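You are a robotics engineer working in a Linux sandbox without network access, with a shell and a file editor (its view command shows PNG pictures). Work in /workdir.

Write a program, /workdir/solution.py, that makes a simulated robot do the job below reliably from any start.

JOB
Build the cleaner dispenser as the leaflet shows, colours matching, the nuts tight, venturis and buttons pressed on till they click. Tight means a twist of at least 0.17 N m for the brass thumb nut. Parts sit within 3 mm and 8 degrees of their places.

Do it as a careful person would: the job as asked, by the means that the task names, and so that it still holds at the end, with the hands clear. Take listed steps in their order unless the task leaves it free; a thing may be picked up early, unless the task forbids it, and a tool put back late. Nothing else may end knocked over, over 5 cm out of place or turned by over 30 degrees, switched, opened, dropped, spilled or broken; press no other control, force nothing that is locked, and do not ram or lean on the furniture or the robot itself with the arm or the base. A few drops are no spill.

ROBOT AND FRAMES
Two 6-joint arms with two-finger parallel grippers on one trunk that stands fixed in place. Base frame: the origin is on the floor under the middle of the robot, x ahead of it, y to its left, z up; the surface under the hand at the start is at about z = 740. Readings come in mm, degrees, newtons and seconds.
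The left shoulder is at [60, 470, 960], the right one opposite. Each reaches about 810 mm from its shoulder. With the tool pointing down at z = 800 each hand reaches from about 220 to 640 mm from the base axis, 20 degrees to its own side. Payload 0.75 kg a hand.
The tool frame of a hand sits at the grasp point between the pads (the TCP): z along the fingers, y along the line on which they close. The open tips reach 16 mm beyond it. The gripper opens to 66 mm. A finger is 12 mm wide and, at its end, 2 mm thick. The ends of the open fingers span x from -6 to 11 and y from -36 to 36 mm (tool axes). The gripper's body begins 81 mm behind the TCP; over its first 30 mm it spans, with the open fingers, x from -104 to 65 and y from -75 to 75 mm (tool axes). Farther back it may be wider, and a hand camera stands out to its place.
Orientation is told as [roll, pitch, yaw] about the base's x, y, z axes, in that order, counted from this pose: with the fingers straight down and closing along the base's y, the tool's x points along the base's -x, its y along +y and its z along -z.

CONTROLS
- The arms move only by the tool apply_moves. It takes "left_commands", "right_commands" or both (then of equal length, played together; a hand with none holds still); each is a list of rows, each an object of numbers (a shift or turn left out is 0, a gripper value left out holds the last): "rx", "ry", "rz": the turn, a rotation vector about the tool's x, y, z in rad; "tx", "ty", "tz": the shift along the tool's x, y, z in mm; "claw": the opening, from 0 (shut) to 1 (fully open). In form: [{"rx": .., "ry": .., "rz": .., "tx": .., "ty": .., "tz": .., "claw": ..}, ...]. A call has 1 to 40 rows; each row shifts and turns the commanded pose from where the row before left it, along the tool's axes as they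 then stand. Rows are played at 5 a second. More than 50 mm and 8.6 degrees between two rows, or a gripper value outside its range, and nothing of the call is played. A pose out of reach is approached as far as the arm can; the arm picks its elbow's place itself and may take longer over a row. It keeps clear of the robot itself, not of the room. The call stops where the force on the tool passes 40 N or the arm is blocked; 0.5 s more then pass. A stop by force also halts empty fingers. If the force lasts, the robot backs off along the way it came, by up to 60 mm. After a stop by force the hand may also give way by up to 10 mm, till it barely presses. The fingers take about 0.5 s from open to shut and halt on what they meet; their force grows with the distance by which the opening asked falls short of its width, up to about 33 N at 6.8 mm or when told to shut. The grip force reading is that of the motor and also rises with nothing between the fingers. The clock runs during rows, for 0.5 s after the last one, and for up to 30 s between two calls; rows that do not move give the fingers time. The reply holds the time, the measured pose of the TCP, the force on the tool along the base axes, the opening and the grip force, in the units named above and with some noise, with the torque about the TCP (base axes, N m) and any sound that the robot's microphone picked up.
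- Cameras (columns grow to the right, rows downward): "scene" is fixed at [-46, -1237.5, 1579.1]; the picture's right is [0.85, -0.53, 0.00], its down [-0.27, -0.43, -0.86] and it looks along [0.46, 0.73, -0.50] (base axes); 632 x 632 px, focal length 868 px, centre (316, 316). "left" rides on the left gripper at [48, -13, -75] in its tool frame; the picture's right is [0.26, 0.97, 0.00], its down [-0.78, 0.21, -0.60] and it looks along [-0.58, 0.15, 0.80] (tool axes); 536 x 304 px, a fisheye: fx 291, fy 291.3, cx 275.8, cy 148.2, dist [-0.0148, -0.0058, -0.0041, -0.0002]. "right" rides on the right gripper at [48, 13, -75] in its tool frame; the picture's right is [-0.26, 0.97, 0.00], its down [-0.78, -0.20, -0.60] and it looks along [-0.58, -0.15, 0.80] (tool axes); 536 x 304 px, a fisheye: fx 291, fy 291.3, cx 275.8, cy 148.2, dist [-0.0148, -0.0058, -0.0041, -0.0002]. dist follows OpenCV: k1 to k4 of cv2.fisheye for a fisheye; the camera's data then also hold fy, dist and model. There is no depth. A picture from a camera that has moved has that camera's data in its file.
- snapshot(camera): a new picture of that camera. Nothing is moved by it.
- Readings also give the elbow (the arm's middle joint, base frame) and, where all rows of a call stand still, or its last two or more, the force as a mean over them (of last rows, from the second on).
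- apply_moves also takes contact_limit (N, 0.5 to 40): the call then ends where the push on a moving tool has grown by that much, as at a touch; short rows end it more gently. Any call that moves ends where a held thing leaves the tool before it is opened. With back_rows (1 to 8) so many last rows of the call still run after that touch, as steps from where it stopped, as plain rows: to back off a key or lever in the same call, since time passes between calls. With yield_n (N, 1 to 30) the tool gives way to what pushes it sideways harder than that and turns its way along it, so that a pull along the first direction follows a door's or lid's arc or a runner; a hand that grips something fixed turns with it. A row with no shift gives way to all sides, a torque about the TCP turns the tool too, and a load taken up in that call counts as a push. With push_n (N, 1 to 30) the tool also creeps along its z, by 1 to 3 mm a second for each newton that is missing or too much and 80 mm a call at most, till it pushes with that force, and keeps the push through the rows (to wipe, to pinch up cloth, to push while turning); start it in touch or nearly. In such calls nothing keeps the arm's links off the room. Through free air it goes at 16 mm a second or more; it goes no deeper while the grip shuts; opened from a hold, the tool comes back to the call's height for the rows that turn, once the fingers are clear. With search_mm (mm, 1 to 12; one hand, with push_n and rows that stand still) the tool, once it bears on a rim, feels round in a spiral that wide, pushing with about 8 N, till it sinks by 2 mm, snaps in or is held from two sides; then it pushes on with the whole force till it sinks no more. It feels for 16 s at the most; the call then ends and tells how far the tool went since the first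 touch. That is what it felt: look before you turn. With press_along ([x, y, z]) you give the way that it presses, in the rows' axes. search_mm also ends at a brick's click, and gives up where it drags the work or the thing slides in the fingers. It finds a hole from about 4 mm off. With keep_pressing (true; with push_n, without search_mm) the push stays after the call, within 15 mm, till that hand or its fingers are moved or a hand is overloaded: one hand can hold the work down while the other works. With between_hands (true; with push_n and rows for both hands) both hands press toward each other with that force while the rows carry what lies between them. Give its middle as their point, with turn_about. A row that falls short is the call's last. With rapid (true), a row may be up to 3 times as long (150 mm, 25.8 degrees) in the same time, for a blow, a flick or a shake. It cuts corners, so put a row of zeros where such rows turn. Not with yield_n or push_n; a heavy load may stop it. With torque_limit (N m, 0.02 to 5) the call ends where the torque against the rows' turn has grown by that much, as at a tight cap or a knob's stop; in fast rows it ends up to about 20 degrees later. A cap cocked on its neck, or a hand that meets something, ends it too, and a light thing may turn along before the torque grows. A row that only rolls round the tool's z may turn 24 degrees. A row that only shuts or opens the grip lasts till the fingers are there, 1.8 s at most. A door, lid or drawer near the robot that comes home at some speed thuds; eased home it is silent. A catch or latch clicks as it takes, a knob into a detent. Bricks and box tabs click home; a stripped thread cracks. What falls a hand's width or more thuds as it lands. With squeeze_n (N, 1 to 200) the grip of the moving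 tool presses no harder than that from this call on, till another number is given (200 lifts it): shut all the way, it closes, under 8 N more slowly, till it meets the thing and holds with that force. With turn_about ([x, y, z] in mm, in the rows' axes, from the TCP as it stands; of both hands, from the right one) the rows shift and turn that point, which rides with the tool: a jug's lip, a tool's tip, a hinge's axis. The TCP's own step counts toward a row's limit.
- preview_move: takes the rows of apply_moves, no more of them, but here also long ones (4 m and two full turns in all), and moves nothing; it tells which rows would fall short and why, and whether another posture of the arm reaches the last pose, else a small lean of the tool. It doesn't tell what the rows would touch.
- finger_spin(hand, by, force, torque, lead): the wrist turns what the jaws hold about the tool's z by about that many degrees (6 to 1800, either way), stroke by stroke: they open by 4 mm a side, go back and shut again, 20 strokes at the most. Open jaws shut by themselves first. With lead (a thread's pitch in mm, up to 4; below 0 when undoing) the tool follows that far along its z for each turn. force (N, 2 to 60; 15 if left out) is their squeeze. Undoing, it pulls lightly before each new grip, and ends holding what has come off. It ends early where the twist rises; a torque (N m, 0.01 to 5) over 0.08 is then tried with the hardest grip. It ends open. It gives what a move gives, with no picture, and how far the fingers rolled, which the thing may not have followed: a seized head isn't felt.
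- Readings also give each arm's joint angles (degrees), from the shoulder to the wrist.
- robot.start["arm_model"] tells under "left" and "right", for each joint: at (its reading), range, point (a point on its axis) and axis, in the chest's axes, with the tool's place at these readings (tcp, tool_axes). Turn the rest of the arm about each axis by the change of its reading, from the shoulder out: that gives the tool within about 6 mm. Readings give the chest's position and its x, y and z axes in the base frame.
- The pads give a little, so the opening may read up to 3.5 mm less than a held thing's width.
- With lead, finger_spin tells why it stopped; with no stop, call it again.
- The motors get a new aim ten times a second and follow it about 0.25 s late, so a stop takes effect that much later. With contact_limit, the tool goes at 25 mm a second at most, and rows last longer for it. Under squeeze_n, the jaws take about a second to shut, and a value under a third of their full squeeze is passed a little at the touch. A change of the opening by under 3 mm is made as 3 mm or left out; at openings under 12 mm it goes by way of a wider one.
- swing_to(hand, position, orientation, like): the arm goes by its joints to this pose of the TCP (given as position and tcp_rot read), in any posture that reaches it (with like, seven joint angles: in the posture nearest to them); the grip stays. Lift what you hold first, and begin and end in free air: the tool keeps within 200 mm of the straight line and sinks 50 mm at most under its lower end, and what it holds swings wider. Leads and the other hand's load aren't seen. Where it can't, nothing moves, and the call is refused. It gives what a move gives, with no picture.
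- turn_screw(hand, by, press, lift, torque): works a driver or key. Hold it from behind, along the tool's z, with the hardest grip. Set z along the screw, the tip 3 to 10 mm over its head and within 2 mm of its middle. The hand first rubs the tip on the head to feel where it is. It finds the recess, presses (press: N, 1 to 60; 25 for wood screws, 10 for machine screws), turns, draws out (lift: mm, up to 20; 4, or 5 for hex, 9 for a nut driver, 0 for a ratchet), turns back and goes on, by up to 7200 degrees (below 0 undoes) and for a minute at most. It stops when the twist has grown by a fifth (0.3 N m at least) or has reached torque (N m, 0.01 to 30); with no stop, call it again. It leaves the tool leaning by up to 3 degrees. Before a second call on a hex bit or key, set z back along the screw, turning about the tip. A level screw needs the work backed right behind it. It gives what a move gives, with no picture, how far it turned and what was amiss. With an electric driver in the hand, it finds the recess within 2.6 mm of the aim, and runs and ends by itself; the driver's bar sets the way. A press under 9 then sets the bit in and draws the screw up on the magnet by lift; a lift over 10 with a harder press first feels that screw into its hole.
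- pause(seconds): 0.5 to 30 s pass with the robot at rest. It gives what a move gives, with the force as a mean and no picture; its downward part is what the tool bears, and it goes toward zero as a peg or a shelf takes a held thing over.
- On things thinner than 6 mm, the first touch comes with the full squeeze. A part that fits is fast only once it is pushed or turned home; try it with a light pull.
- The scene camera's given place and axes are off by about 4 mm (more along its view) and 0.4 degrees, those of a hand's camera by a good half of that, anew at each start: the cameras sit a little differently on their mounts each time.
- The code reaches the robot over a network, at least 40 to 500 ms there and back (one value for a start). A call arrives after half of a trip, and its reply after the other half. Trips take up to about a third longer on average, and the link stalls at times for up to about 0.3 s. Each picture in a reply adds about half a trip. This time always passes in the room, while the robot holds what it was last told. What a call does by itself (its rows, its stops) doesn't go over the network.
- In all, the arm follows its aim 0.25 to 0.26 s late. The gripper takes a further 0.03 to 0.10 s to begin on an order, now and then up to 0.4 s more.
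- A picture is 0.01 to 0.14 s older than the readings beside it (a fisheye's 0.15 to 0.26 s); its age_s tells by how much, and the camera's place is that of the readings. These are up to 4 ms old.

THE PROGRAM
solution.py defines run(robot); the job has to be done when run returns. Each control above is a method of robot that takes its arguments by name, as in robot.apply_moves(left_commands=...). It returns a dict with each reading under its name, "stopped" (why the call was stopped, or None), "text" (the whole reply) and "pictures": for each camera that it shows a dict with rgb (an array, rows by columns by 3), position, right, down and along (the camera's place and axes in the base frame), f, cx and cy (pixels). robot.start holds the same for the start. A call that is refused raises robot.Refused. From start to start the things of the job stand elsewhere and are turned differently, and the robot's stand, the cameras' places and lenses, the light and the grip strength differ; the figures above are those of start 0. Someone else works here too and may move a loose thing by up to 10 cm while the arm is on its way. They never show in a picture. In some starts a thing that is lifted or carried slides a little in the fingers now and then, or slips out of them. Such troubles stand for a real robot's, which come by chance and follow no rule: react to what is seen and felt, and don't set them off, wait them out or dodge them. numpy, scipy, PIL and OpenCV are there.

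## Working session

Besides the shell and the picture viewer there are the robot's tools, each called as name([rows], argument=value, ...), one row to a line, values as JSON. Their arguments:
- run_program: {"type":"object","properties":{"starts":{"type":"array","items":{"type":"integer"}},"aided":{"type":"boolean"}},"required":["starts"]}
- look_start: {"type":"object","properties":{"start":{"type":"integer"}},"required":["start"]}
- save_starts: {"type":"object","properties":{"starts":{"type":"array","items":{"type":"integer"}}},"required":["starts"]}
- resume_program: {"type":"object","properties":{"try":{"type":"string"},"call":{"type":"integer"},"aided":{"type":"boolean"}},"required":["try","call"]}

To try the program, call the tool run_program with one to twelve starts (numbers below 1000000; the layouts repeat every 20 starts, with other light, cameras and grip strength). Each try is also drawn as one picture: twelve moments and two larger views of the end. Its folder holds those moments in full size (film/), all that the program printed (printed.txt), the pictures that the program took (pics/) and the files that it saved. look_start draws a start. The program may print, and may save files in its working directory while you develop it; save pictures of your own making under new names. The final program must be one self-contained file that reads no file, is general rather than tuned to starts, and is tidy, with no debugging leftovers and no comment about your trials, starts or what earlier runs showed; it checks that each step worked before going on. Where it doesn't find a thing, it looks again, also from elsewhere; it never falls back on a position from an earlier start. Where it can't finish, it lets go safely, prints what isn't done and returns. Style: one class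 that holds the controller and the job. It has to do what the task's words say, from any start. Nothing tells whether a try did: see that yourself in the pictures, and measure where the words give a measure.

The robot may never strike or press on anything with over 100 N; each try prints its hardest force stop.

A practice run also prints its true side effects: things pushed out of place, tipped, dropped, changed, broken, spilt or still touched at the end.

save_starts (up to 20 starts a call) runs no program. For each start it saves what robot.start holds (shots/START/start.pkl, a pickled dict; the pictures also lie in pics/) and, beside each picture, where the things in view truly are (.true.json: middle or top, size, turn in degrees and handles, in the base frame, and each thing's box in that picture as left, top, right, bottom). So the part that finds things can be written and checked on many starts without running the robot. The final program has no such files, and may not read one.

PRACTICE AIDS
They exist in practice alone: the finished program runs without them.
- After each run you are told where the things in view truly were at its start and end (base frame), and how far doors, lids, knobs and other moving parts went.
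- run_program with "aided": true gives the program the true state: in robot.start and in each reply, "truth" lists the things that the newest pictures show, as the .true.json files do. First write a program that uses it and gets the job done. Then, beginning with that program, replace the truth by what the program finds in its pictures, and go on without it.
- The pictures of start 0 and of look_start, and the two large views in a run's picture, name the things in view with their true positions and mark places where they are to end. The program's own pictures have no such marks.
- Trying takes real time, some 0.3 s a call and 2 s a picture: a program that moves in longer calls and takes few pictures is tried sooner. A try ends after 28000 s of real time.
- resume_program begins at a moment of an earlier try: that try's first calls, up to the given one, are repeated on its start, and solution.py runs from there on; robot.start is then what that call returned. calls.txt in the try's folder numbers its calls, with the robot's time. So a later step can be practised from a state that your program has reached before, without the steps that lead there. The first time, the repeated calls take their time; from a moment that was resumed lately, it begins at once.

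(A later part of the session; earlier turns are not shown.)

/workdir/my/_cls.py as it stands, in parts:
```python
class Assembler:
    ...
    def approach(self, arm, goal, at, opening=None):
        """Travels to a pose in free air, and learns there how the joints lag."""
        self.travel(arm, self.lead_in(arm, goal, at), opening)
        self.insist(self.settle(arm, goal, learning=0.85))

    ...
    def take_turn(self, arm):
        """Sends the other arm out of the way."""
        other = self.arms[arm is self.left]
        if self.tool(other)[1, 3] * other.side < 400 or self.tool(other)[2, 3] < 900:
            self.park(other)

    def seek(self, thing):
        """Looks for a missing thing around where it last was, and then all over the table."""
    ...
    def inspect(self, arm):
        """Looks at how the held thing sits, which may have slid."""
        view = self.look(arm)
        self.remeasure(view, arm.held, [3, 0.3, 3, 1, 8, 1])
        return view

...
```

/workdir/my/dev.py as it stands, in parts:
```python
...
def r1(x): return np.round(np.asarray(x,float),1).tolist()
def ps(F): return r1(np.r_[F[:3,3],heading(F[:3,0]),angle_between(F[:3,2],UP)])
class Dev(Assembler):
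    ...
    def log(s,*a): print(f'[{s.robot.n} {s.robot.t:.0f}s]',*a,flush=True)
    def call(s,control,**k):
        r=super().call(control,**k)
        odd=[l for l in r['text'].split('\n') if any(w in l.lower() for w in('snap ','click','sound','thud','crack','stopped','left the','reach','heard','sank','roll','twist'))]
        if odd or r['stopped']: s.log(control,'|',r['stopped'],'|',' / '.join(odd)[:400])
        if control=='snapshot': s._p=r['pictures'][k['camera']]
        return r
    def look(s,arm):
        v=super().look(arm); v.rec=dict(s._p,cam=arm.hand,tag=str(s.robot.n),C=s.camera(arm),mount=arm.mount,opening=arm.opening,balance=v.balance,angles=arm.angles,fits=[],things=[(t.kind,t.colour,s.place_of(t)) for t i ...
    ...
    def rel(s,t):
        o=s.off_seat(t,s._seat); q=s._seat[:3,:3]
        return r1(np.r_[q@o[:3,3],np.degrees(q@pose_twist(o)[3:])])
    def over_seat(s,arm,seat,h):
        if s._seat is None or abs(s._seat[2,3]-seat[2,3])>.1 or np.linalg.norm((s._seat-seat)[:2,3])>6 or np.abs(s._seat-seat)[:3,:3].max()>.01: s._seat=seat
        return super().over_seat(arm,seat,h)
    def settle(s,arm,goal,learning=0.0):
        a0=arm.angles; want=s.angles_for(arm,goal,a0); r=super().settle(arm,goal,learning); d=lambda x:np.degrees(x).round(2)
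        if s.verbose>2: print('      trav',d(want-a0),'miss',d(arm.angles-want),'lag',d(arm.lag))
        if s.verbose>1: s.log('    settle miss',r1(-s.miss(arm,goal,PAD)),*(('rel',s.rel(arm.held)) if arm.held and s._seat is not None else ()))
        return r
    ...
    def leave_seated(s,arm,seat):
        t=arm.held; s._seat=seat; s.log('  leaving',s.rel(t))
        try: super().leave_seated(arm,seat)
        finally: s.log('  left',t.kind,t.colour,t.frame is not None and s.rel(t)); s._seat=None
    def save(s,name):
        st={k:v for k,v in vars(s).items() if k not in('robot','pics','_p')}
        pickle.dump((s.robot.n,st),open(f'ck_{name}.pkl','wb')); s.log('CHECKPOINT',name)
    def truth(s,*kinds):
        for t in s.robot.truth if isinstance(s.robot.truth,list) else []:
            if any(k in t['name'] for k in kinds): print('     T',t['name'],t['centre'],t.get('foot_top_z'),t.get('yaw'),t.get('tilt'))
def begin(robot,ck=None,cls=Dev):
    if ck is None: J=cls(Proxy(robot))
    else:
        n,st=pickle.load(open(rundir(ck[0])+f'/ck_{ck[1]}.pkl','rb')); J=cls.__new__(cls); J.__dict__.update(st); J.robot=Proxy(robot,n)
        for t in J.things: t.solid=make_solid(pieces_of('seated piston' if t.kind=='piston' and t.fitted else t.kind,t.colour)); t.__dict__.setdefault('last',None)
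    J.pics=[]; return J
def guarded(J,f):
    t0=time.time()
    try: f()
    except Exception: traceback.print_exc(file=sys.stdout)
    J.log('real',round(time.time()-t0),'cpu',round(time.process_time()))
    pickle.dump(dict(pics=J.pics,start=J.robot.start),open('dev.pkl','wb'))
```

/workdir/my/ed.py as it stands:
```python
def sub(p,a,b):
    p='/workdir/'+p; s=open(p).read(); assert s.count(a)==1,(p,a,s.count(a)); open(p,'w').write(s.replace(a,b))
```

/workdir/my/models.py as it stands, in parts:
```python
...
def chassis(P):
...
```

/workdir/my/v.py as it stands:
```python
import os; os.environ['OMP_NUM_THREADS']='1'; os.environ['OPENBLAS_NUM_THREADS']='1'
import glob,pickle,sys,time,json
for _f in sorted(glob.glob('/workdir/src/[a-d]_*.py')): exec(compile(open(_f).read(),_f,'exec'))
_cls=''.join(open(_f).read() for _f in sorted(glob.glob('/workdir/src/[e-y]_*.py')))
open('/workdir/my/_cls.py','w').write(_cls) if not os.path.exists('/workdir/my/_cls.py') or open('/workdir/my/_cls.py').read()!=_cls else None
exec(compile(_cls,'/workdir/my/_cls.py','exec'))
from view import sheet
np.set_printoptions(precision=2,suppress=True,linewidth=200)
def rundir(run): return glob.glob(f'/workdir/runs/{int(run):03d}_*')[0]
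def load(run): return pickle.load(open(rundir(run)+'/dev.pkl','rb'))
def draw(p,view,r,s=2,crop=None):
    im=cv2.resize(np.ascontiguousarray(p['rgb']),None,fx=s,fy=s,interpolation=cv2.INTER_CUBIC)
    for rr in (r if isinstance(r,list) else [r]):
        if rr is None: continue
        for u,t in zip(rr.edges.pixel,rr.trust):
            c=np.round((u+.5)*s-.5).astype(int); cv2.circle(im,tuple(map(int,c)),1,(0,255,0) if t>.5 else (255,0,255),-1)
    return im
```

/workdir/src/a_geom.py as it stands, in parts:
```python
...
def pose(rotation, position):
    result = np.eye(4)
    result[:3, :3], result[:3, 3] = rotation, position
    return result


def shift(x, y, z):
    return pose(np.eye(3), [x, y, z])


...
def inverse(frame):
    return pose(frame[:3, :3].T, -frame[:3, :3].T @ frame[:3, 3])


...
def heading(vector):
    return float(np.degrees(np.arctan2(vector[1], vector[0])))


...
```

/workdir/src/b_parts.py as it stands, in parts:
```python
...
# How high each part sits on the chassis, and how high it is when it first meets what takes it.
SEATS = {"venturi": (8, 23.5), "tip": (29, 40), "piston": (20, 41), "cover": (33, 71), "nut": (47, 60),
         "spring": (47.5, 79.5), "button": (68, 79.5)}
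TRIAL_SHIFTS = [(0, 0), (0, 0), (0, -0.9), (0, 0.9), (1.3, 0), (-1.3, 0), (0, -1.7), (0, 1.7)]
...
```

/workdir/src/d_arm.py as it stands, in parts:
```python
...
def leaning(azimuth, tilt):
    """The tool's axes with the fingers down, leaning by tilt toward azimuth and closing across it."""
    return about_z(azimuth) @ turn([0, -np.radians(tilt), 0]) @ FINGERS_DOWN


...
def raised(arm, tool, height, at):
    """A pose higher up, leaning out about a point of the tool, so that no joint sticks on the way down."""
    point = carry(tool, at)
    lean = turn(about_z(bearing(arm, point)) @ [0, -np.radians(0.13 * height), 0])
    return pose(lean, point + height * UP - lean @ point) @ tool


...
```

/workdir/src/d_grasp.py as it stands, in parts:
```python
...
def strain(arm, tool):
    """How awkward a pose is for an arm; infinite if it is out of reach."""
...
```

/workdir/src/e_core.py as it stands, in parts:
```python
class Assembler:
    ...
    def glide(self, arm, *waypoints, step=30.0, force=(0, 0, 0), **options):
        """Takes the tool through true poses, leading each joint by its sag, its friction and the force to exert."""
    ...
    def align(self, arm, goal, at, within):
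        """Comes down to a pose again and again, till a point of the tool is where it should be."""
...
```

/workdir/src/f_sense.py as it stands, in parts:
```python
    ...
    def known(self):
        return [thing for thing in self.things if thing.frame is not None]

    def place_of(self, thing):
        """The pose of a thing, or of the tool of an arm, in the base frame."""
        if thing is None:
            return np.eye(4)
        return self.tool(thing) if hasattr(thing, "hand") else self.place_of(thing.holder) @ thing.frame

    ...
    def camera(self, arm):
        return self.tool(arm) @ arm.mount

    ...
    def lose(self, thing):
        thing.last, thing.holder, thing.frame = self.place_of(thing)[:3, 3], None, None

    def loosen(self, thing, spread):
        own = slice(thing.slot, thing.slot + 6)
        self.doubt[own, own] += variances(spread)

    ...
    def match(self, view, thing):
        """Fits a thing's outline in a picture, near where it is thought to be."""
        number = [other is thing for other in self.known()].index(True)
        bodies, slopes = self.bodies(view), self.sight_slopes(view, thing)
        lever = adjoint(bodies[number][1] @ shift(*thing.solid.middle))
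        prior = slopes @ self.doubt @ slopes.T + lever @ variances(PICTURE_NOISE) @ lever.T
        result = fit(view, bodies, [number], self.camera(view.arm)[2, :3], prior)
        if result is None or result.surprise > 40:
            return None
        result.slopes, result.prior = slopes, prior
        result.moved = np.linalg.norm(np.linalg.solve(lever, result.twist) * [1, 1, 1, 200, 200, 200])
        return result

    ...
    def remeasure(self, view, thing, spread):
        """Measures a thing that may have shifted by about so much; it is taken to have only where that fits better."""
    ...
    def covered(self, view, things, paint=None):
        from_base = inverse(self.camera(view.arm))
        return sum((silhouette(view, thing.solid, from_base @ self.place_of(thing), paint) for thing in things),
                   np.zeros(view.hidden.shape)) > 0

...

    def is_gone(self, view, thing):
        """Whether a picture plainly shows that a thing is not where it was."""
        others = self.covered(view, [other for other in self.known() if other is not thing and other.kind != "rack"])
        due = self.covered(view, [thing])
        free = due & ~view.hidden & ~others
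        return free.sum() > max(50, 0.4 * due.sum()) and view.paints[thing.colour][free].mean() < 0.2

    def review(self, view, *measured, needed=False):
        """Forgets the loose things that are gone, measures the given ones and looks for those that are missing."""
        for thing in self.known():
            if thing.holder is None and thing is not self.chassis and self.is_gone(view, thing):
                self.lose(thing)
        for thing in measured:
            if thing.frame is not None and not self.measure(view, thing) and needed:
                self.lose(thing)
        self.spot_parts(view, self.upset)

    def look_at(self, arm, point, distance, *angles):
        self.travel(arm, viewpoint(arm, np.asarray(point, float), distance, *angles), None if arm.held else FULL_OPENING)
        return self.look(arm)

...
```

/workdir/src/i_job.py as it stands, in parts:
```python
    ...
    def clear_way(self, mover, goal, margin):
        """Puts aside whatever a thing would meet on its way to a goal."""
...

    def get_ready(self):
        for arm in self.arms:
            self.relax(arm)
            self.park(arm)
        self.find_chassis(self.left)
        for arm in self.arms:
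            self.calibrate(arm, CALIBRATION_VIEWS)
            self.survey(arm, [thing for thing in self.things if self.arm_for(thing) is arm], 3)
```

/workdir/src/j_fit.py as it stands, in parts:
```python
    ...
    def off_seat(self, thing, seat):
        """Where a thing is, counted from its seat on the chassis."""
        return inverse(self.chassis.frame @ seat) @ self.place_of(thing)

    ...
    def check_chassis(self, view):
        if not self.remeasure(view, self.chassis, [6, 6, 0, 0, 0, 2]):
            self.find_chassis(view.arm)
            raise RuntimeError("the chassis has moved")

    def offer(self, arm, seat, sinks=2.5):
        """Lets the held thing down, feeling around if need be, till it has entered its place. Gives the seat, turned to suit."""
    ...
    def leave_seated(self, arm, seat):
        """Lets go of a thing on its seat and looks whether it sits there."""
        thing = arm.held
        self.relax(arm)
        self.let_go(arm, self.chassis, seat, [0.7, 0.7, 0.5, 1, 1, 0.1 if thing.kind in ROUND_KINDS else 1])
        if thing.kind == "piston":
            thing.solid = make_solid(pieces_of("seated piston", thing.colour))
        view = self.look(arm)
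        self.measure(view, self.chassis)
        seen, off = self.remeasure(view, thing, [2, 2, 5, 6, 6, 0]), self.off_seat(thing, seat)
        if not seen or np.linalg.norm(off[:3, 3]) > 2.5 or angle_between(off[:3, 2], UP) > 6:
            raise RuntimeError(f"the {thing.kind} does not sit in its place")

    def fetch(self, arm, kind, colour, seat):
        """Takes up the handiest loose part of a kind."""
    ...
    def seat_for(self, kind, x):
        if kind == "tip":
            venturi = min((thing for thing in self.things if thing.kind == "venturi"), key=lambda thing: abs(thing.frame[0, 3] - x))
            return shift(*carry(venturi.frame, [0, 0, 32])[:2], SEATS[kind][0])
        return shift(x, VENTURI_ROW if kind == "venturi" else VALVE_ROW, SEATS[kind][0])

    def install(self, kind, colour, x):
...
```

```bash
cd /workdir; grep -v "  see " runs/027_start4/printed.txt | head -110 | cut -c1-130; cd my; python3 view.py 27 "[22]" 1 2
```

```text
[91 0s] pick left venturi white [473.1, 231.8, 740.0, -110.9, 0.0] tilt 0 w 20 cost 2.1
[94 213s]     settle miss [2.2, -1.2, 1.9]
[98 218s]     settle miss [0.2, 0.1, 0.0]
[99 220s]   held 18.8 pt [3.8, 0.0, 12.0]
[102 228s]     settle miss [1.3, -0.0, 0.4] rel [0.1, 1.3, 24.9, 1.3, -3.0, -0.2]
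[106 232s]     settle miss [-0.2, 0.3, 0.2] rel [-0.4, -0.2, 18.7, 0.8, -2.1, -0.3]
[108 235s]     settle miss [-0.1, 0.1, 0.5] rel [-0.1, -0.1, 10.0, 0.4, -1.1, -0.2]
[110 237s]     settle miss [0.1, -0.6, 3.0] rel [0.6, 0.1, 1.5, -0.0, 0.2, -0.1]
[112 240s]     press [0.0, 0.1, -0.1] [2.4, -3.3, 15.1]
[114 242s]     press [-0.1, 0.1, -0.2] [0.4, -1.2, 21.8]
[115 243s] swing_to | None | heard: snap
[116 245s]     press [-0.1, 0.6, -1.1] [1.7, -1.3, 26.9]
[116 245s]   leaving [0.1, -0.1, 0.4, -0.3, -0.1, 0.1]
[121 252s]   left venturi white [-0.2, 0.1, -0.1, 0.1, 0.0, -0.1]
[121 252s] pick left venturi white [514.2, 305.0, 740.0, -83.7, 0.0] tilt 4 w 20 cost 2.8
[124 261s]     settle miss [0.3, -0.3, -0.6]
[128 266s]     settle miss [-0.4, -0.3, 0.0]
[129 268s]   held 18.8 pt [3.2, 0.0, 12.0]
[132 277s]     settle miss [1.1, -0.1, 2.4] rel [0.2, 1.1, 27.0, 1.2, -3.3, -0.2]
[136 282s]     settle miss [0.7, 0.3, 0.5] rel [-0.2, 0.7, 19.0, 0.9, -2.4, -0.1]
[139 285s]     settle miss [0.6, -0.2, 0.4] rel [0.3, 0.5, 18.9, 0.6, -2.4, -0.0]
[141 288s]     settle miss [1.3, -1.6, 6.6] rel [1.8, 1.2, 16.1, 0.7, -1.7, -0.1]
[146 295s]     settle miss [0.2, -0.0, 0.2] rel [0.0, 0.2, 18.7, 0.7, -2.1, 0.0]
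[148 297s]     settle miss [0.4, 0.0, 0.6] rel [0.1, 0.4, 10.1, 0.5, -1.3, 0.1]
[150 300s]     settle miss [0.2, -0.5, 3.4] rel [0.5, 0.2, 1.9, 0.1, 0.1, 0.2]
[151 301s] swing_to | None | heard: snap
[152 302s]     press [-0.4, 0.5, -1.2] [2.9, -6.0, 14.8]
[152 302s]   leaving [0.1, -0.3, 0.7, -0.4, -0.3, 0.5]
[157 309s]   left venturi white [-0.1, 0.2, -0.1, 0.1, 0.1, 0.2]
[157 309s] pick left venturi white [368.9, 135.5, 740.0, -50.6, 0.0] tilt 20 w 17 cost 10.1
[160 318s]     settle miss [-1.2, 0.1, -3.7]
[164 323s]     settle miss [0.3, 0.5, -0.3]
[165 325s]   held 15.3 pt [3.5, 0.0, 11.7]
[168 332s]     settle miss [-1.1, -2.4, 5.6] rel [2.7, -1.4, 30.2, 0.7, -4.1, -0.0]
[172 337s]     settle miss [0.9, 0.2, 1.3] rel [-0.2, 0.9, 19.8, 0.6, -2.1, 0.2]
[175 341s]     settle miss [0.7, -0.2, 0.6] rel [0.4, 0.7, 19.1, 0.8, -2.5, -0.2]
[178 345s]     settle miss [0.0, -0.3, 0.5] rel [0.2, 0.0, 19.0, 0.7, -2.2, -0.1]
[180 347s]     settle miss [-0.2, 0.1, 0.2] rel [-0.1, -0.2, 9.7, 0.3, -1.3, 0.0]
[182 349s]     settle miss [-0.1, -0.4, 2.8] rel [0.5, -0.1, 1.3, 0.0, -0.4, 0.1]
[182 349s]   leaving [0.5, -0.1, 1.3, 0.0, -0.4, 0.1]
[187 356s]   left venturi white [0.5, 0.1, 0.4, -0.0, -0.4, 0.1]
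[191 371s]     settle miss [0.1, 1.2, -0.1]
[195 375s]     settle miss [0.2, -0.2, -0.4]
[197 378s]     settle miss [0.8, 0.3, 3.5]
[199 380s]     press [0.2, -0.3, -0.2] [1.8, 2.9, 15.1]
[200 381s] swing_to | None | heard: snap
[201 383s]     press [-0.3, -0.8, -1.2] [1.3, 2.5, 20.8]
     T venturi [283.0, -137.0, 764.0] [748.0, 780.0] -84.0 0
     T venturi [269.0, -2.0, 764.0] [748.0, 780.0] -84.0 0
     T venturi [276.0, -70.0, 764.0] [748.0, 780.0] -84.0 0
[204 388s] CHECKPOINT venturis
[205 393s] pick left tip yellow [710.9, 253.2, 742.8, -0.0, 0.0] tilt 28 w 15 cost 11.9
[208 401s]     settle miss [0.0, -0.1, 0.6]
[212 406s]     settle miss [0.2, 0.3, 1.2]
[213 408s]   held 13.5 pt [4.3, 0.0, 12.9]
[216 417s]     settle miss [-1.4, -0.1, -4.7] rel [-0.2, -1.5, 15.3, 0.6, -2.0, -0.1]
[220 422s]     settle miss [0.4, 1.2, 0.5] rel [-1.2, 0.5, 14.5, 0.4, -1.9, 0.3]
[223 425s]     settle miss [0.3, -0.1, -0.2] rel [0.0, 0.3, 13.8, 0.6, -1.4, -0.0]
[225 428s]     settle miss [0.8, -1.0, 0.5] rel [1.2, 0.7, 5.5, 0.4, -1.0, 0.0]
[227 430s]     settle miss [0.6, -1.2, 2.1] rel [1.4, 0.5, 0.6, 0.1, -0.4, -0.0]
[227 430s]   leaving [1.4, 0.5, 0.6, 0.1, -0.4, -0.0]
[232 437s]   left tip yellow [-0.1, 0.1, -0.0, 0.6, 0.7, 0.0]
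[232 437s] pick left tip purple [698.3, 332.9, 742.9, -0.0, 0.0] tilt 20 w 15 cost 7.8
[235 447s]     settle miss [1.6, 1.1, 3.5]
[239 452s]     settle miss [0.9, 0.6, 1.0]
[240 454s]   held 13.5 pt [4.8, 0.0, 12.6]
[243 464s]     settle miss [-1.7, 0.2, -1.1] rel [-0.4, -1.7, 18.9, 0.6, -2.4, -0.1]
[247 468s]     settle miss [0.1, 0.4, -0.1] rel [-0.4, 0.1, 13.9, 0.4, -1.7, 0.1]
[249 471s]     settle miss [0.3, -0.5, 1.0] rel [0.5, 0.2, 6.0, 0.2, -0.7, 0.0]
[251 473s]     settle miss [0.5, -1.2, 2.1] rel [1.3, 0.4, 0.6, 0.1, -0.1, 0.0]
[251 473s]   leaving [1.3, 0.4, 0.6, 0.1, -0.1, 0.0]
[256 480s]   left tip purple [0.2, -0.1, -0.1, -0.1, 0.1, -0.0]
[256 480s] pick left tip orange [704.5, 293.1, 742.8, -0.0, 0.0] tilt 24 w 15 cost 9.6
[259 490s]     settle miss [0.6, 0.0, 1.8]
[263 496s]     settle miss [-0.2, -0.3, 0.6]
[264 497s]   held 13.5 pt [3.7, 0.0, 12.6]
[267 507s]     settle miss [0.5, 0.2, -0.4] rel [-0.3, 0.6, 19.6, 0.9, -2.2, -0.1]
[271 512s]     settle miss [-0.6, -0.9, -0.0] rel [0.8, -0.7, 14.0, 0.4, -1.8, 0.0]
[274 515s]     settle miss [0.5, -0.4, 0.1] rel [0.4, 0.3, 14.1, 0.2, -1.8, 0.0]
[276 518s]     settle miss [0.6, -1.1, 2.2] rel [1.3, 0.5, 7.2, 0.3, -1.1, -0.2]
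[278 520s]     settle miss [0.6, -1.0, 3.4] rel [1.2, 0.6, 1.9, 0.1, -0.6, 0.2]
[278 520s]   leaving [1.2, 0.6, 1.9, 0.1, -0.6, 0.2]
[283 528s]   left tip orange [0.1, -0.1, -0.0, -0.3, 0.4, -0.0]
     T yellow metering tip [276.0, -2.0, 785.0] [769.0, 800.0] 45.0 0
     T purple metering tip [283.0, -69.0, 785.0] [769.0, 800.0] 30.0 0
     T orange metering tip [290.0, -137.0, 785.0] [769.0, 800.0] 45.0 0
[283 528s] CHECKPOINT tips
[283 528s] pick left piston red [562.6, 238.4, 740.0, -0.0, 0.0] tilt 0 w 9.6 cost 0.0
[286 537s]     settle miss [-2.3, 1.0, -0.5]
[290 542s]     settle miss [0.2, -0.4, -0.5]
[291 544s]   held 8.6 pt [4.0, 0.0, 11.5]
[294 552s]     settle miss [-0.2, 0.1, -0.9] rel [-0.3, -0.2, 29.1, 1.5, -3.3, -0.1]
[298 557s]     settle miss [-0.1, 1.0, -0.2] rel [-0.8, -0.1, 23.8, 1.2, -3.0, 0.3]
[301 560s]     settle miss [-0.3, -0.4, 0.2] rel [0.4, -0.2, 24.2, 1.5, -2.9, -0.1]
[303 563s]     settle miss [0.0, -0.8, 0.2] rel [1.0, -0.1, 15.2, 0.7, -2.0, 0.1]
[305 565s]     settle miss [0.5, -0.5, 1.6] rel [0.6, 0.5, 0.1, 0.1, -0.0, 0.0]
[305 565s]   leaving [0.6, 0.5, 0.1, 0.1, -0.0, 0.0]
[310 572s]   left piston red [0.0, 0.0, 0.0, 0.0, 0.0, 0.0]
Traceback (most recent call last):
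  File "/workdir/my/dev.py", line 78, in guarded
    try: f()
         ~^^
  File "solution.py", line 10, in f
    for x,c,tip in CHANNELS: J.install('piston',c,x)
                             ~~~~~~~~~^^^^^^^^^^^^^^
  File "/workdir/my/_cls.py", line 792, in install
    self.leave_seated(arm, seat)
    ~~~~~~~~~~~~~~~~~^^^^^^^^^^^
  File "/workdir/my/dev.py", line 62, in leave_seated
    try: super().leave_seated(arm,seat)
```

View /workdir/my/a.png

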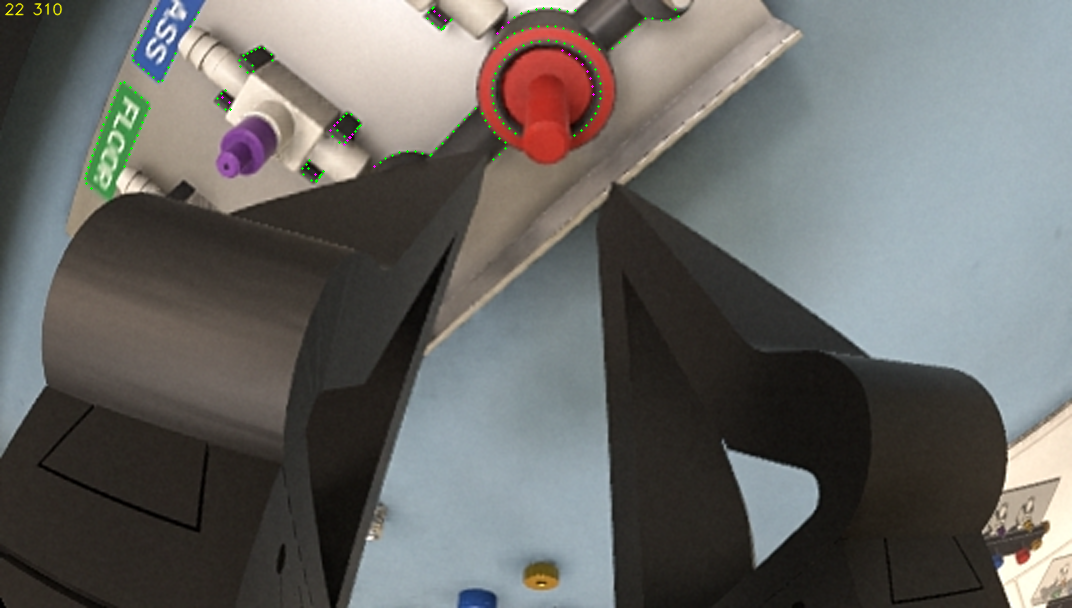

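```bash
cd /workdir/my; python3 - <<'E'
from ed import sub
sub('src/j_fit.py','''        seen, off = self.remeasure(view, thing, [2, 2, 5, 6, 6, 0]), self.off_seat(thing, seat)
''','''        seen = self.share_shown(view, thing) > 0.6 if thing.kind == "piston" else self.remeasure(view, thing, [2, 2, 5, 6, 6, 0])
        off = self.off_seat(thing, seat)
''')
sub('src/f_sense.py','''    def is_gone(self, view, thing):
        """Whether a picture plainly shows that a thing is not where it was."""
        others = self.covered(view, [other for other in self.known() if other is not thing and other.kind != "rack"])
        due = self.covered(view, [thing])
        free = due & ~view.hidden & ~others
        return free.sum() > max(50, 0.4 * due.sum()) and view.paints[thing.colour][free].mean() < 0.2
''','''    def share_shown(self, view, thing):
        """The share of a thing's place in a picture that has its colour; not a number if too little of it is in sight."""
        others = [other for other in self.known() if other is not thing and other is not thing.holder and other.kind != "rack"]
        due = self.covered(view, [thing])
        free = due & ~view.hidden & ~self.covered(view, others)
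        return view.paints[thing.colour][free].mean() if free.sum() > max(50, 0.4 * due.sum()) else np.nan
''')
sub('src/f_sense.py','self.is_gone(view, thing):','self.share_shown(view, thing) < 0.2:')
sub('src/i_job.py','''    def get_ready(self):''','''    def draw_cover_near(self):
        """Rakes the cover in with the open fingers till it can be taken from above."""
        arm, cover = self.right, self.cover
        for _ in range(4):
            self.seek(cover)
            outward = (cover.frame[:3, 3] - arm.shoulder) * [1, 1, 0]
            if np.linalg.norm(outward) < REACH - 8:
                return self.clear_way(cover, cover.frame, 12)
            across = cover.frame[:3, 1] * np.sign(cover.frame[:3, 1] @ outward)
            pull = np.linalg.norm(outward) - REACH + 20
            self.clear_way(cover, shift(*-pull * across) @ cover.frame, 18)
            self.take_turn(arm)
            self.rake(arm, across, pull)
            self.loosen(cover, [5, 5, 0, 0, 0, 3])
            self.review(self.look_at(arm, cover.frame[:3, 3], 240), cover, needed=True)
        raise RuntimeError("the cover does not come within reach")

    def rake(self, arm, across, pull):
        cover = self.cover

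        def behind(gap, tilt):
            return pose(leaning(heading(across), tilt), cover.frame[:3, 3] + (cover.solid.high[1] + gap) * across + 7 * UP) @ shift(*-FINGERTIP)

        tilt = min(range(8, 60, 2), key=lambda tilt: strain(arm, behind(24, tilt)))
        touching = 5 + 7 * np.tan(np.radians(tilt + 11))
        self.approach(arm, raised(arm, behind(touching + 8, tilt), 30, FINGERTIP), FINGERTIP, FULL_OPENING)
        self.loosen(cover, [1.5, 1.5, 0, 0, 0, 1])
        self.review(self.look(arm), cover, needed=True)
        if cover.frame is None:
            raise RuntimeError("the cover is not where it was")
        self.align(arm, behind(touching + 8, tilt), FINGERTIP, 2.5)
        self.glide(arm, behind(touching - pull, tilt), step=10, rest=3)
        tool = self.tool(arm)
        cover.frame = shift(*across * (across @ (tool - behind(touching, tilt))[:3, 3])) @ cover.frame
        self.glide(arm, shift(*8 * across + 25 * UP) @ tool, step=10)

    def get_ready(self):''')
E
cd ..; cat > solution.py <<'E'
import sys; sys.path.insert(0,'/workdir/my')
from dev import *
def run(robot):
    J=begin(robot,(27,'tips')); J.verbose=2
    def f():
        for x,c,tip in CHANNELS: J.install('piston',c,x)
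        J.truth('piston'); J.save('pistons')
        J.draw_cover_near(); J.log('cover',ps(J.cover.frame)); J.truth('cover'); J.save('raked')
        arm=J.right; seat=J.seat_for('cover',0)
        J.fetch(arm,'cover',None,seat); J.save('cover_held')
        seat=J.offer(arm,seat); J.inspect(arm); J.log(J.rel(J.cover))
        for h in (24,16,8,2,-4):
            J.settle(arm,J.over_seat(arm,seat,h)); J.check_chassis(J.inspect(arm)); J.log('h',h,J.rel(J.cover)); J.truth('cover')
        try: J.leave_seated(arm,seat)
        finally: J.truth('cover','piston','chassis'); J.save('cover')
    guarded(J,f)
E
```

```text
(no output)
```

View /workdir/start0/pics/000_scene.png

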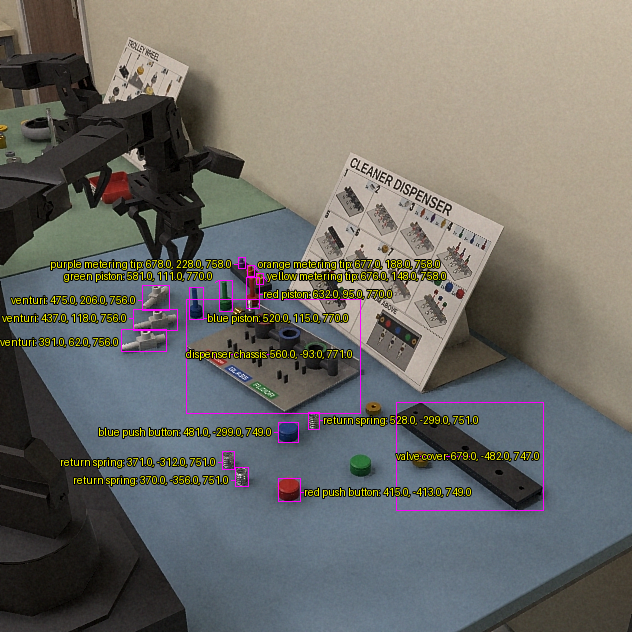

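resume_program(try="027_start4", call=283, aided=true)

```text
start 4: the program ran to its end; ended at 756 s after 132 calls; force stops 0; side effects: none; picture: runs/028_start4/film.png
truly, at the start (base frame, mm): dispenser chassis middle [520.0, -13.0, 771.0], turned -81.0 degrees; red piston middle [558.0, 241.0, 770.0], turned 121.0 degrees; yellow metering tip middle [705.0, 256.0, 758.0], turned 99.0 degrees; return spring middle [463.0, -244.0, 751.0], turned 70.0 degrees; blue piston middle [611.0, 349.0, 770.0], turned 93.0 degrees; purple metering tip middle [693.0, 335.0, 758.0], turned 99.0 degrees; return spring middle [376.0, -225.0, 751.0], turned 54.0 degrees; green piston middle [618.0, 216.0, 770.0], turned 65.0 degrees; orange metering tip middle [699.0, 296.0, 758.0], turned 99.0 degrees; return spring middle [384.0, -339.0, 751.0], turned 129.0 degrees; valve cover middle [693.0, -371.0, 747.0], turned -82.0 degrees; venturi middle [359.0, 134.0, 756.0], turned -51.0 degrees; red push button middle [510.0, -384.0, 749.0], turned 101.0 degrees; venturi middle [462.0, 236.0, 756.0], turned -111.0 degrees; blue push button middle [597.0, -285.0, 749.0], turned 76.0 degrees; venturi middle [503.0, 306.0, 756.0], turned -84.0 degrees
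truly, at the end (base frame, mm): dispenser chassis middle [293.0, -60.0, 771.0], turned -84.0 degrees; red piston middle [331.0, 5.0, 790.0], turned 97.0 degrees; yellow metering tip middle [276.0, -2.0, 785.0], turned 45.0 degrees; return spring middle [463.0, -244.0, 751.0], turned 70.0 degrees; blue piston middle [338.0, -63.0, 790.0], turned 38.0 degrees; purple metering tip middle [283.0, -69.0, 785.0], turned 30.0 degrees; return spring middle [362.0, -269.0, 751.0], turned 54.0 degrees; green piston middle [345.0, -132.0, 790.0], turned 27.0 degrees; orange metering tip middle [290.0, -137.0, 785.0], turned 45.0 degrees; return spring middle [384.0, -339.0, 751.0], turned 129.0 degrees; valve cover middle [623.0, -379.0, 747.0], turned -82.0 degrees; venturi middle [283.0, -137.0, 764.0], turned -84.0 degrees; red push button middle [510.0, -384.0, 749.0], turned 101.0 degrees; venturi middle [269.0, -2.0, 764.0], turned -84.0 degrees; blue push button middle [525.0, -281.0, 749.0], turned 76.0 degrees; venturi middle [276.0, -70.0, 764.0], turned -84.0 degrees
85s] set_down [530.0, -285.0, 740.0, 0.0, 0.0]
[378 688s]   see 10 button blue (0.78, 62, 0.4) d(tool) [0.1, 0.1, 0.3]
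[381 693s]     settle miss [-0.5, 1.5, 0.3]
[384 697s]   see 11 button blue (0.88, 71, 0.2) d(tool) [0.2, -0.2, -0.2]
[384 697s]   lies [529.4, -283.7, 740.0, 0.0, 0.0]
[384 697s] pick right nut brass [603.6, -373.6, 740.0, -0.0, 0.0] tilt 0 w 24 cost 1.6
[387 705s]     settle miss [-0.0, 0.2, -0.3]
[388 705s]   see 12 nut brass (0.62, 47, 0.2) d(tool) [0.6, 0.1, -0.1]
[391 710s]     settle miss [0.2, -0.4, 0.2]
[392 712s]   held 23.8 pt [0.1, 0.0, 12.2]
[392 712s] set_down [560.0, -450.0, 740.0, 0.0, 0.0]
[394 715s]   see 13 nut brass (0.46, 35, 0.9) d(tool) [0.4, 0.0, -0.6]
[397 719s]     settle miss [-0.3, 1.7, 0.7]
[400 724s]   see 14 nut brass (0.61, 46, 0.1) d(tool) [-0.2, 0.1, -0.2]
[400 724s]   lies [559.8, -448.2, 740.0, -14.8, 0.0]
[403 732s]     settle miss [1.7, 0.1, 2.9]
[404 732s]   see 15 cover black (0.57, 81, 0.2) d(tool) [0.2, -0.7, -0.2]
[407 737s]     settle miss [0.7, 0.3, 0.3]
[411 747s]   see 16 cover black (0.58, 151, 1.3) d(tool) [3.5, 4.7, -0.0]
[411 747s] cover [630.3, -406.6, 740.0, 97.8, 0.0]
     T valve cover [623.0, -379.0, 747.0] [740.0, 755.0] -82.0 0
[411 747s] CHECKPOINT raked
[411 747s] pick right cover black [630.3, -406.6, 740.0, 97.8, 0.0] tilt 0 w 52 cost 6.3
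[414 755s]     settle miss [-2.0, -1.3, -1.4]
[415 755s]   see 17 cover black None d(tool) [0.0, 0.0, 0.0]
[415 755s]   see 17 cover black (0.66, 149, 0.0) d(tool) [9.5, -0.6, 0.1]
Traceback (most recent call last):
  File "/workdir/my/dev.py", line 78, in guarded
    try: f()
         ~^^
  File "solution.py", line 10, in f
    J.fetch(arm,'cover',None,seat); J.save('cover_held')
    ~~~~~~~^^^^^^^^^^^^^^^^^^^^^^^
  File "/workdir/my/_cls.py", line 813, in fetch
    self.pick(arm, thing, grasp)
    ~~~~~~~~~^^^^^^^^^^^^^^^^^^^
  File "/workdir/my/dev.py", line 34, in pick
    s.log('pick',arm.hand,thing.kind,thing.colour,ps(s.place_of(thing)),'tilt',grasp.tilt,'w',grasp.width,'cost',round(grasp.cost,1)); super().pick(arm,thing,grasp); s.log('  held',arm.opening,'pt',r1(carry(thing.frame,grasp.point)))
                                                                                                                                       ~~~~~~~~~~~~^^^^^^^^^^^^^^^^^
  File "/workdir/my/_cls.py", line 554, in pick
    raise RuntimeError(f"the {thing.kind} is not where it was")
RuntimeError: the cover is not where it was
[415 755s] real 176 cpu 10
```

```bash
cd /workdir; grep -v "settle miss" runs/028_start4/printed.txt | head -44 | cut -c1-130; cd my; python3 view.py 28 "[13,15,16,17]" 2 1.3
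```

```text
[283 0s] pick left piston red [562.6, 238.4, 740.0, -0.0, 0.0] tilt 0 w 9.6 cost 0.0
[287 537s]   see 0 piston red (0.57, 66, 0.3) d(tool) [0.5, 0.1, -0.2]
[291 544s]   held 8.6 pt [3.7, 0.0, 12.3]
[295 552s]   see 1 piston red (0.52, 39, 0.5) d(tool) [-0.0, 0.0, -0.5]
[295 552s]   see 1 chassis steel (0.73, 203, 0.1) d(tool) [0.0, 0.1, -0.1]
[305 565s]   leaving [-0.2, 0.2, 0.0, 0.0, -0.1, 0.2]
[310 572s]   see 2 chassis steel (0.75, 183, 0.4) d(tool) [0.0, 0.2, 0.1]
[310 572s]   left piston red [0.0, 0.0, 0.0, 0.0, 0.0, 0.0]
[310 572s] pick left piston blue [616.0, 346.9, 740.0, -0.0, 0.0] tilt 8 w 9.6 cost 0.6
[314 581s]   see 3 piston blue (0.67, 77, 0.6) d(tool) [0.5, -0.3, -0.4]
[318 588s]   held 8.5 pt [3.3, 0.0, 12.4]
[322 597s]   see 4 piston blue (0.57, 52, 1.2) d(tool) [-0.0, -0.1, -0.7]
[322 597s]   see 4 chassis steel (0.61, 135, 0.3) d(tool) [0.1, 0.2, 0.0]
[332 610s]   leaving [0.4, -0.1, 0.5, -0.1, -0.1, 0.0]
[337 617s]   see 5 chassis steel (0.74, 163, 0.5) d(tool) [-0.0, 0.1, 0.2]
[337 617s]   left piston blue [0.0, 0.0, 0.0, 0.0, 0.0, 0.0]
[337 617s] pick left piston green [623.8, 213.5, 740.0, 0.0, 0.0] tilt 24 w 9.6 cost 5.6
[341 625s]   see 6 piston green (0.75, 72, 0.4) d(tool) [0.4, 0.0, -0.4]
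[345 632s]   held 8.5 pt [4.4, 0.0, 11.8]
[349 640s]   see 7 piston green (0.58, 68, 1.6) d(tool) [-0.6, 0.1, -0.6]
[349 640s]   see 7 chassis steel (0.81, 54, 0.3) d(tool) [0.1, 0.2, -0.2]
[362 657s]   leaving [1.0, 0.2, 0.8, 0.1, -0.4, -0.2]
[367 664s]   see 8 chassis steel (0.72, 68, 0.3) d(tool) [-0.0, -0.2, -0.0]
[367 664s]   left piston green [0.0, 0.0, 0.0, 0.0, 0.0, 0.0]
     T red piston [331.0, 5.0, 790.0] [760.0, 820.0] 97.0 0
     T blue piston [338.0, -63.0, 790.0] [760.0, 820.0] 38.0 0
     T green piston [345.0, -132.0, 790.0] [760.0, 820.0] 27.0 0
[367 664s] CHECKPOINT pistons
[368 671s] pick right button blue [601.9, -288.1, 740.0, -0.0, 0.0] tilt 0 w 30.7 cost 0.0
[372 678s]   see 9 button blue (0.87, 67, 0.7) d(tool) [0.6, 0.2, -0.4]
[376 685s]   held 29.9 pt [3.6, 0.0, 12.7]
[376 685s] set_down [530.0, -285.0, 740.0, 0.0, 0.0]
[378 688s]   see 10 button blue (0.78, 62, 0.4) d(tool) [0.1, 0.1, 0.3]
[384 697s]   see 11 button blue (0.88, 71, 0.2) d(tool) [0.2, -0.2, -0.2]
[384 697s]   lies [529.4, -283.7, 740.0, 0.0, 0.0]
[384 697s] pick right nut brass [603.6, -373.6, 740.0, -0.0, 0.0] tilt 0 w 24 cost 1.6
[388 705s]   see 12 nut brass (0.62, 47, 0.2) d(tool) [0.6, 0.1, -0.1]
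[392 712s]   held 23.8 pt [0.1, 0.0, 12.2]
[392 712s] set_down [560.0, -450.0, 740.0, 0.0, 0.0]
[394 715s]   see 13 nut brass (0.46, 35, 0.9) d(tool) [0.4, 0.0, -0.6]
[400 724s]   see 14 nut brass (0.61, 46, 0.1) d(tool) [-0.2, 0.1, -0.2]
[400 724s]   lies [559.8, -448.2, 740.0, -14.8, 0.0]
[404 732s]   see 15 cover black (0.57, 81, 0.2) d(tool) [0.2, -0.7, -0.2]
[411 747s]   see 16 cover black (0.58, 151, 1.3) d(tool) [3.5, 4.7, -0.0]
```

View /workdir/my/a.png

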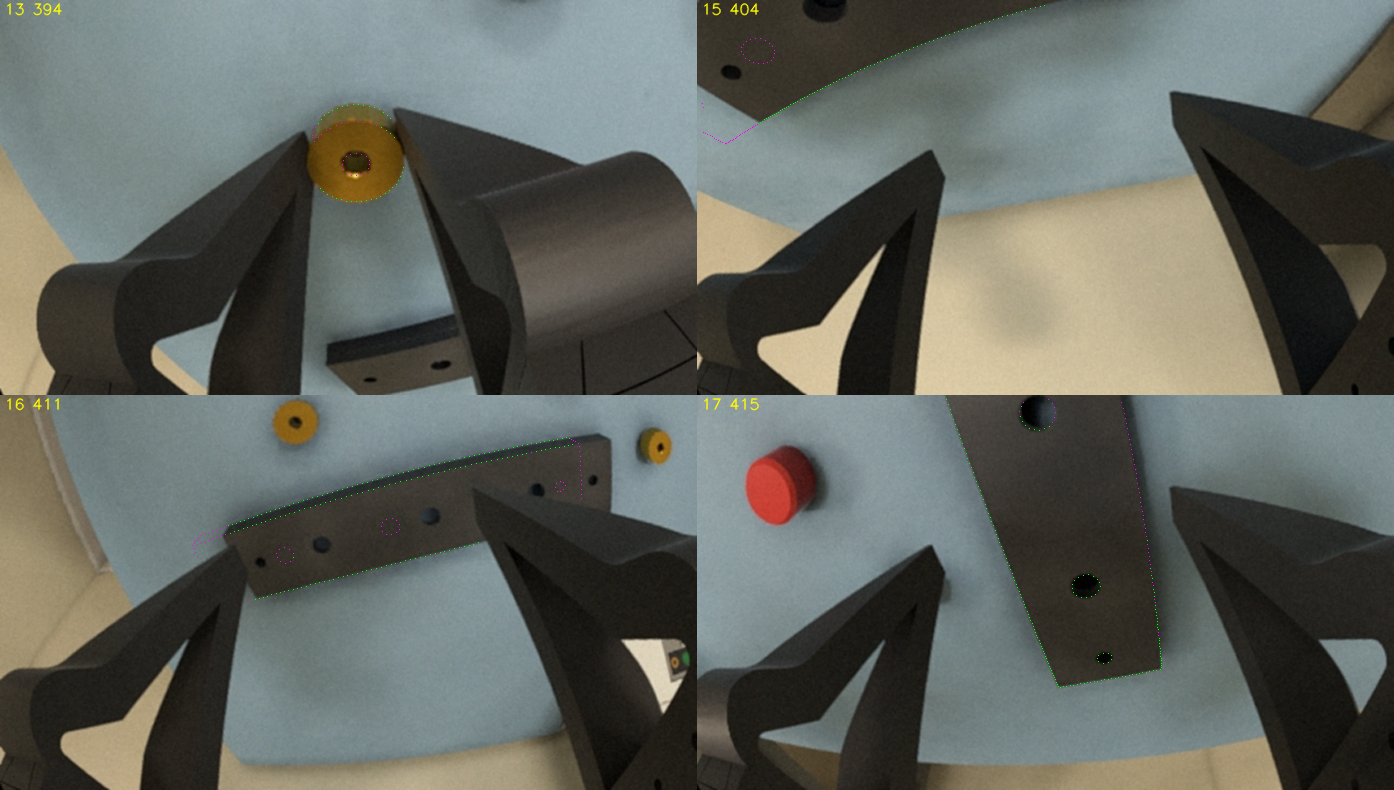

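```bash
cd /workdir/my; python3 - <<'E'
from ed import sub
sub('src/i_job.py','''            self.seek(cover)
            outward''','''            self.lose(cover)
            self.seek(cover)
            outward''')
sub('src/i_job.py','''            self.loosen(cover, [5, 5, 0, 0, 0, 3])
            self.review(self.look_at(arm, cover.frame[:3, 3], 240), cover, needed=True)
''','')
sub('src/f_sense.py','''        thing.last, thing.holder, thing.frame = self.place_of(thing)[:3, 3], None, None
''','''        if thing.frame is not None:
            thing.last, thing.holder, thing.frame = self.place_of(thing)[:3, 3], None, None
''')
E
cd ..; cat > solution.py <<'E'
import sys; sys.path.insert(0,'/workdir/my')
from dev import *
def run(robot):
    J=begin(robot,(28,'raked')); J.verbose=2
    def f():
        J.draw_cover_near(); J.log('cover',ps(J.cover.frame)); J.truth('cover')
        arm=J.right; seat=J.seat_for('cover',0)
        J.fetch(arm,'cover',None,seat); J.save('cover_held')
        seat=J.offer(arm,seat); J.inspect(arm); J.log(J.rel(J.cover))
        for h in (24,16,8,2,-4):
            J.settle(arm,J.over_seat(arm,seat,h)); J.check_chassis(J.inspect(arm)); J.log('h',h,J.rel(J.cover)); J.truth('cover')
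        try: J.leave_seated(arm,seat)
        finally: J.truth('cover','piston','chassis'); J.save('cover')
    guarded(J,f)
E
```

```text
(no output)
```

resume_program(try="028_start4", call=411, aided=true)

```text
start 4: the program ran to its end; ended at 811 s after 40 calls; force stops 0; side effects: none; picture: runs/029_start4/film.png
truly, at the start (base frame, mm): dispenser chassis middle [520.0, -13.0, 771.0], turned -81.0 degrees; red piston middle [558.0, 241.0, 770.0], turned 121.0 degrees; yellow metering tip middle [705.0, 256.0, 758.0], turned 99.0 degrees; return spring middle [463.0, -244.0, 751.0], turned 70.0 degrees; blue piston middle [611.0, 349.0, 770.0], turned 93.0 degrees; purple metering tip middle [693.0, 335.0, 758.0], turned 99.0 degrees; return spring middle [376.0, -225.0, 751.0], turned 54.0 degrees; green piston middle [618.0, 216.0, 770.0], turned 65.0 degrees; orange metering tip middle [699.0, 296.0, 758.0], turned 99.0 degrees; return spring middle [384.0, -339.0, 751.0], turned 129.0 degrees; valve cover middle [693.0, -371.0, 747.0], turned -82.0 degrees; venturi middle [359.0, 134.0, 756.0], turned -51.0 degrees; red push button middle [510.0, -384.0, 749.0], turned 101.0 degrees; venturi middle [462.0, 236.0, 756.0], turned -111.0 degrees; blue push button middle [597.0, -285.0, 749.0], turned 76.0 degrees; venturi middle [503.0, 306.0, 756.0], turned -84.0 degrees
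truly, at the end (base frame, mm): dispenser chassis middle [293.0, -60.0, 771.0], turned -84.0 degrees; red piston middle [331.0, 4.0, 790.0], turned 97.0 degrees; yellow metering tip middle [276.0, -2.0, 785.0], turned 45.0 degrees; return spring middle [463.0, -244.0, 751.0], turned 70.0 degrees; blue piston middle [338.0, -63.0, 790.0], turned 38.0 degrees; purple metering tip middle [283.0, -69.0, 785.0], turned 30.0 degrees; return spring middle [362.0, -269.0, 751.0], turned 54.0 degrees; green piston middle [345.0, -131.0, 790.0], turned 27.0 degrees; orange metering tip middle [290.0, -137.0, 785.0], turned 45.0 degrees; return spring middle [384.0, -339.0, 751.0], turned 129.0 degrees; valve cover middle [339.0, -63.0, 778.0], turned -84.0 degrees; venturi middle [283.0, -137.0, 764.0], turned -84.0 degrees; red push button middle [510.0, -384.0, 749.0], turned 101.0 degrees; venturi middle [269.0, -2.0, 764.0], turned -84.0 degrees; blue push button middle [525.0, -281.0, 749.0], turned 76.0 degrees; venturi middle [276.0, -70.0, 764.0], turned -84.0 degrees
2, 31.5, -0.0, -0.2, 0.1]
[431 782s]   see 3 cover black (0.83, 226, 0.0) d(tool) [0.0, -0.0, 0.0]
[431 782s] [-0.3, -0.2, 31.5, 0.0, -0.1, 0.1]
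[433 786s]     settle miss [-0.5, 0.2, -0.8] rel [-0.2, -0.5, 23.2, 0.1, 0.1, 0.0]
[434 786s]   see 4 cover black (0.83, 224, 0.0) d(tool) [0.0, 0.0, 0.0]
[434 786s]   see 4 chassis steel (0.75, 74, 0.2) d(tool) [-0.0, 0.1, -0.0]
[434 786s] h 24 [-0.2, -0.4, 23.2, 0.1, 0.1, 0.0]
     T valve cover [338.0, -64.0, 803.0] [795.0, 810.0] -84.0 0
[436 789s]     settle miss [0.2, 1.2, -0.6] rel [-1.2, 0.3, 15.4, -0.0, 0.2, -0.1]
[437 789s]   see 5 cover black (0.85, 219, 0.0) d(tool) [0.0, 0.0, -0.0]
[437 789s]   see 5 chassis steel (0.71, 77, 0.4) d(tool) [-0.0, -0.0, -0.1]
[437 789s] h 16 [-1.1, 0.3, 15.3, -0.0, 0.2, -0.0]
     T valve cover [338.0, -63.0, 795.0] [787.0, 803.0] -84.0 0
[439 794s]     settle miss [-0.1, -0.8, -0.8] rel [0.7, -0.1, 7.2, 0.1, -0.0, 0.1]
[440 794s]   see 6 cover black (0.79, 201, 0.1) d(tool) [0.0, 0.0, -0.0]
[440 794s]   see 6 chassis steel (0.7, 85, 1.0) d(tool) [0.0, 0.1, 0.1]
[440 794s] h 8 [0.7, 0.0, 7.2, 0.1, -0.0, 0.1]
     T valve cover [338.0, -64.0, 787.0] [779.0, 794.0] -84.0 0
[442 798s]     settle miss [-0.5, 0.3, -0.7] rel [-0.4, -0.5, 1.3, -0.2, 0.1, 0.0]
[443 798s]   see 7 cover black (0.71, 174, 0.1) d(tool) [0.0, 0.0, 0.0]
[443 798s]   see 7 chassis steel (0.67, 87, 1.4) d(tool) [0.1, 0.1, -0.0]
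[443 798s] h 2 [-0.5, -0.3, 1.3, -0.2, 0.1, 0.1]
     T valve cover [338.0, -63.0, 781.0] [773.0, 789.0] -84.0 0
[445 802s]     settle miss [0.9, 1.1, 2.9] rel [-1.1, 1.0, -1.1, 0.2, 0.3, 0.1]
[446 802s]   see 8 cover black (0.66, 162, 1.5) d(tool) [0.0, 0.0, 0.0]
[446 802s]   see 8 chassis steel (0.69, 86, 1.2) d(tool) [-0.1, 0.0, 0.0]
[446 802s] h -4 [-1.0, 1.1, -1.1, 0.2, 0.2, 0.1]
     T valve cover [339.0, -63.0, 779.0] [771.0, 786.0] -84.0 0
[446 802s]   leaving [-1.0, 1.1, -1.1, 0.2, 0.2, 0.1]
[451 811s]   see 9 chassis steel (0.65, 97, 0.3) d(tool) [-0.0, -0.1, 0.0]
[451 811s]   see 9 cover black (0.81, 158, 2.9) d(tool) [-0.2, -0.7, 0.7]
[451 811s]   left cover black [-0.2, 0.6, -0.5, -0.5, -0.1, 0.1]
     T dispenser chassis [293.0, -60.0, 771.0] [740.0, 803.0] -84.0 0
     T red piston [331.0, 4.0, 790.0] [760.0, 820.0] 97.0 0
     T blue piston [338.0, -63.0, 790.0] [760.0, 820.0] 38.0 0
     T green piston [345.0, -131.0, 790.0] [760.0, 820.0] 27.0 0
     T valve cover [339.0, -63.0, 778.0] [771.0, 786.0] -84.0 0
[451 811s] CHECKPOINT cover
[451 811s] real 74 cpu 10
```

```bash
cd /workdir/my; python3 - <<'E'
from ed import sub
sub('src/b_parts.py','"cover": (33, 71), "nut": (47, 60),','"cover": (31.3, 70), "nut": (46, 63),')
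sub('src/b_parts.py','"spring": (47.5, 79.5)','"spring": (46.3, 79.5)')
sub('src/f_sense.py','''        result = fit(view, bodies, [number], self.camera(view.arm)[2, :3], prior)
        if result is None or result.surprise > 40:''','''        group = [number] + [k for k, other in enumerate(self.known()) if other.holder is thing and other.fitted]
        result = fit(view, bodies, group, self.camera(view.arm)[2, :3], prior)
        if result is None or result.surprise > 40:''')
E
cd ..; cat > solution.py <<'E'
import sys; sys.path.insert(0,'/workdir/my')
from dev import *
def run(robot):
    J=begin(robot,(29,'cover')); J.verbose=2
    J.cover.fitted=True; J.cover.frame[2,3]=31.3
    def f():
        arm=J.right; seat=J.seat_for('nut',110)
        J.fetch(arm,'nut',None,seat); t=arm.held; J.save('nut_held')
        seat=J.offer(arm,seat,sinks=-2); J.check_chassis(J.inspect(arm)); J.log(J.rel(t)); J.truth('nut'); J.save('nut_on')
        for by in (360,720,1800,1800,1800,1800):
            r=J.call('finger_spin',hand='right',by=by,force=15,lead=1.0,torque=0.25); print(r['text'][:900]); print({k:v for k,v in r.items() if k not in('text','truth','pictures') and not k.startswith('left')})
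            v=J.look(arm); J.truth('nut'); J.log('tool',r1((inverse(J.chassis.frame@seat)@J.tool(arm))[:3,3]))
            if 'tight' in r['text'] or 'twist' in (r['stopped'] or ''): break
    guarded(J,f)
E
```

```text
(no output)
```

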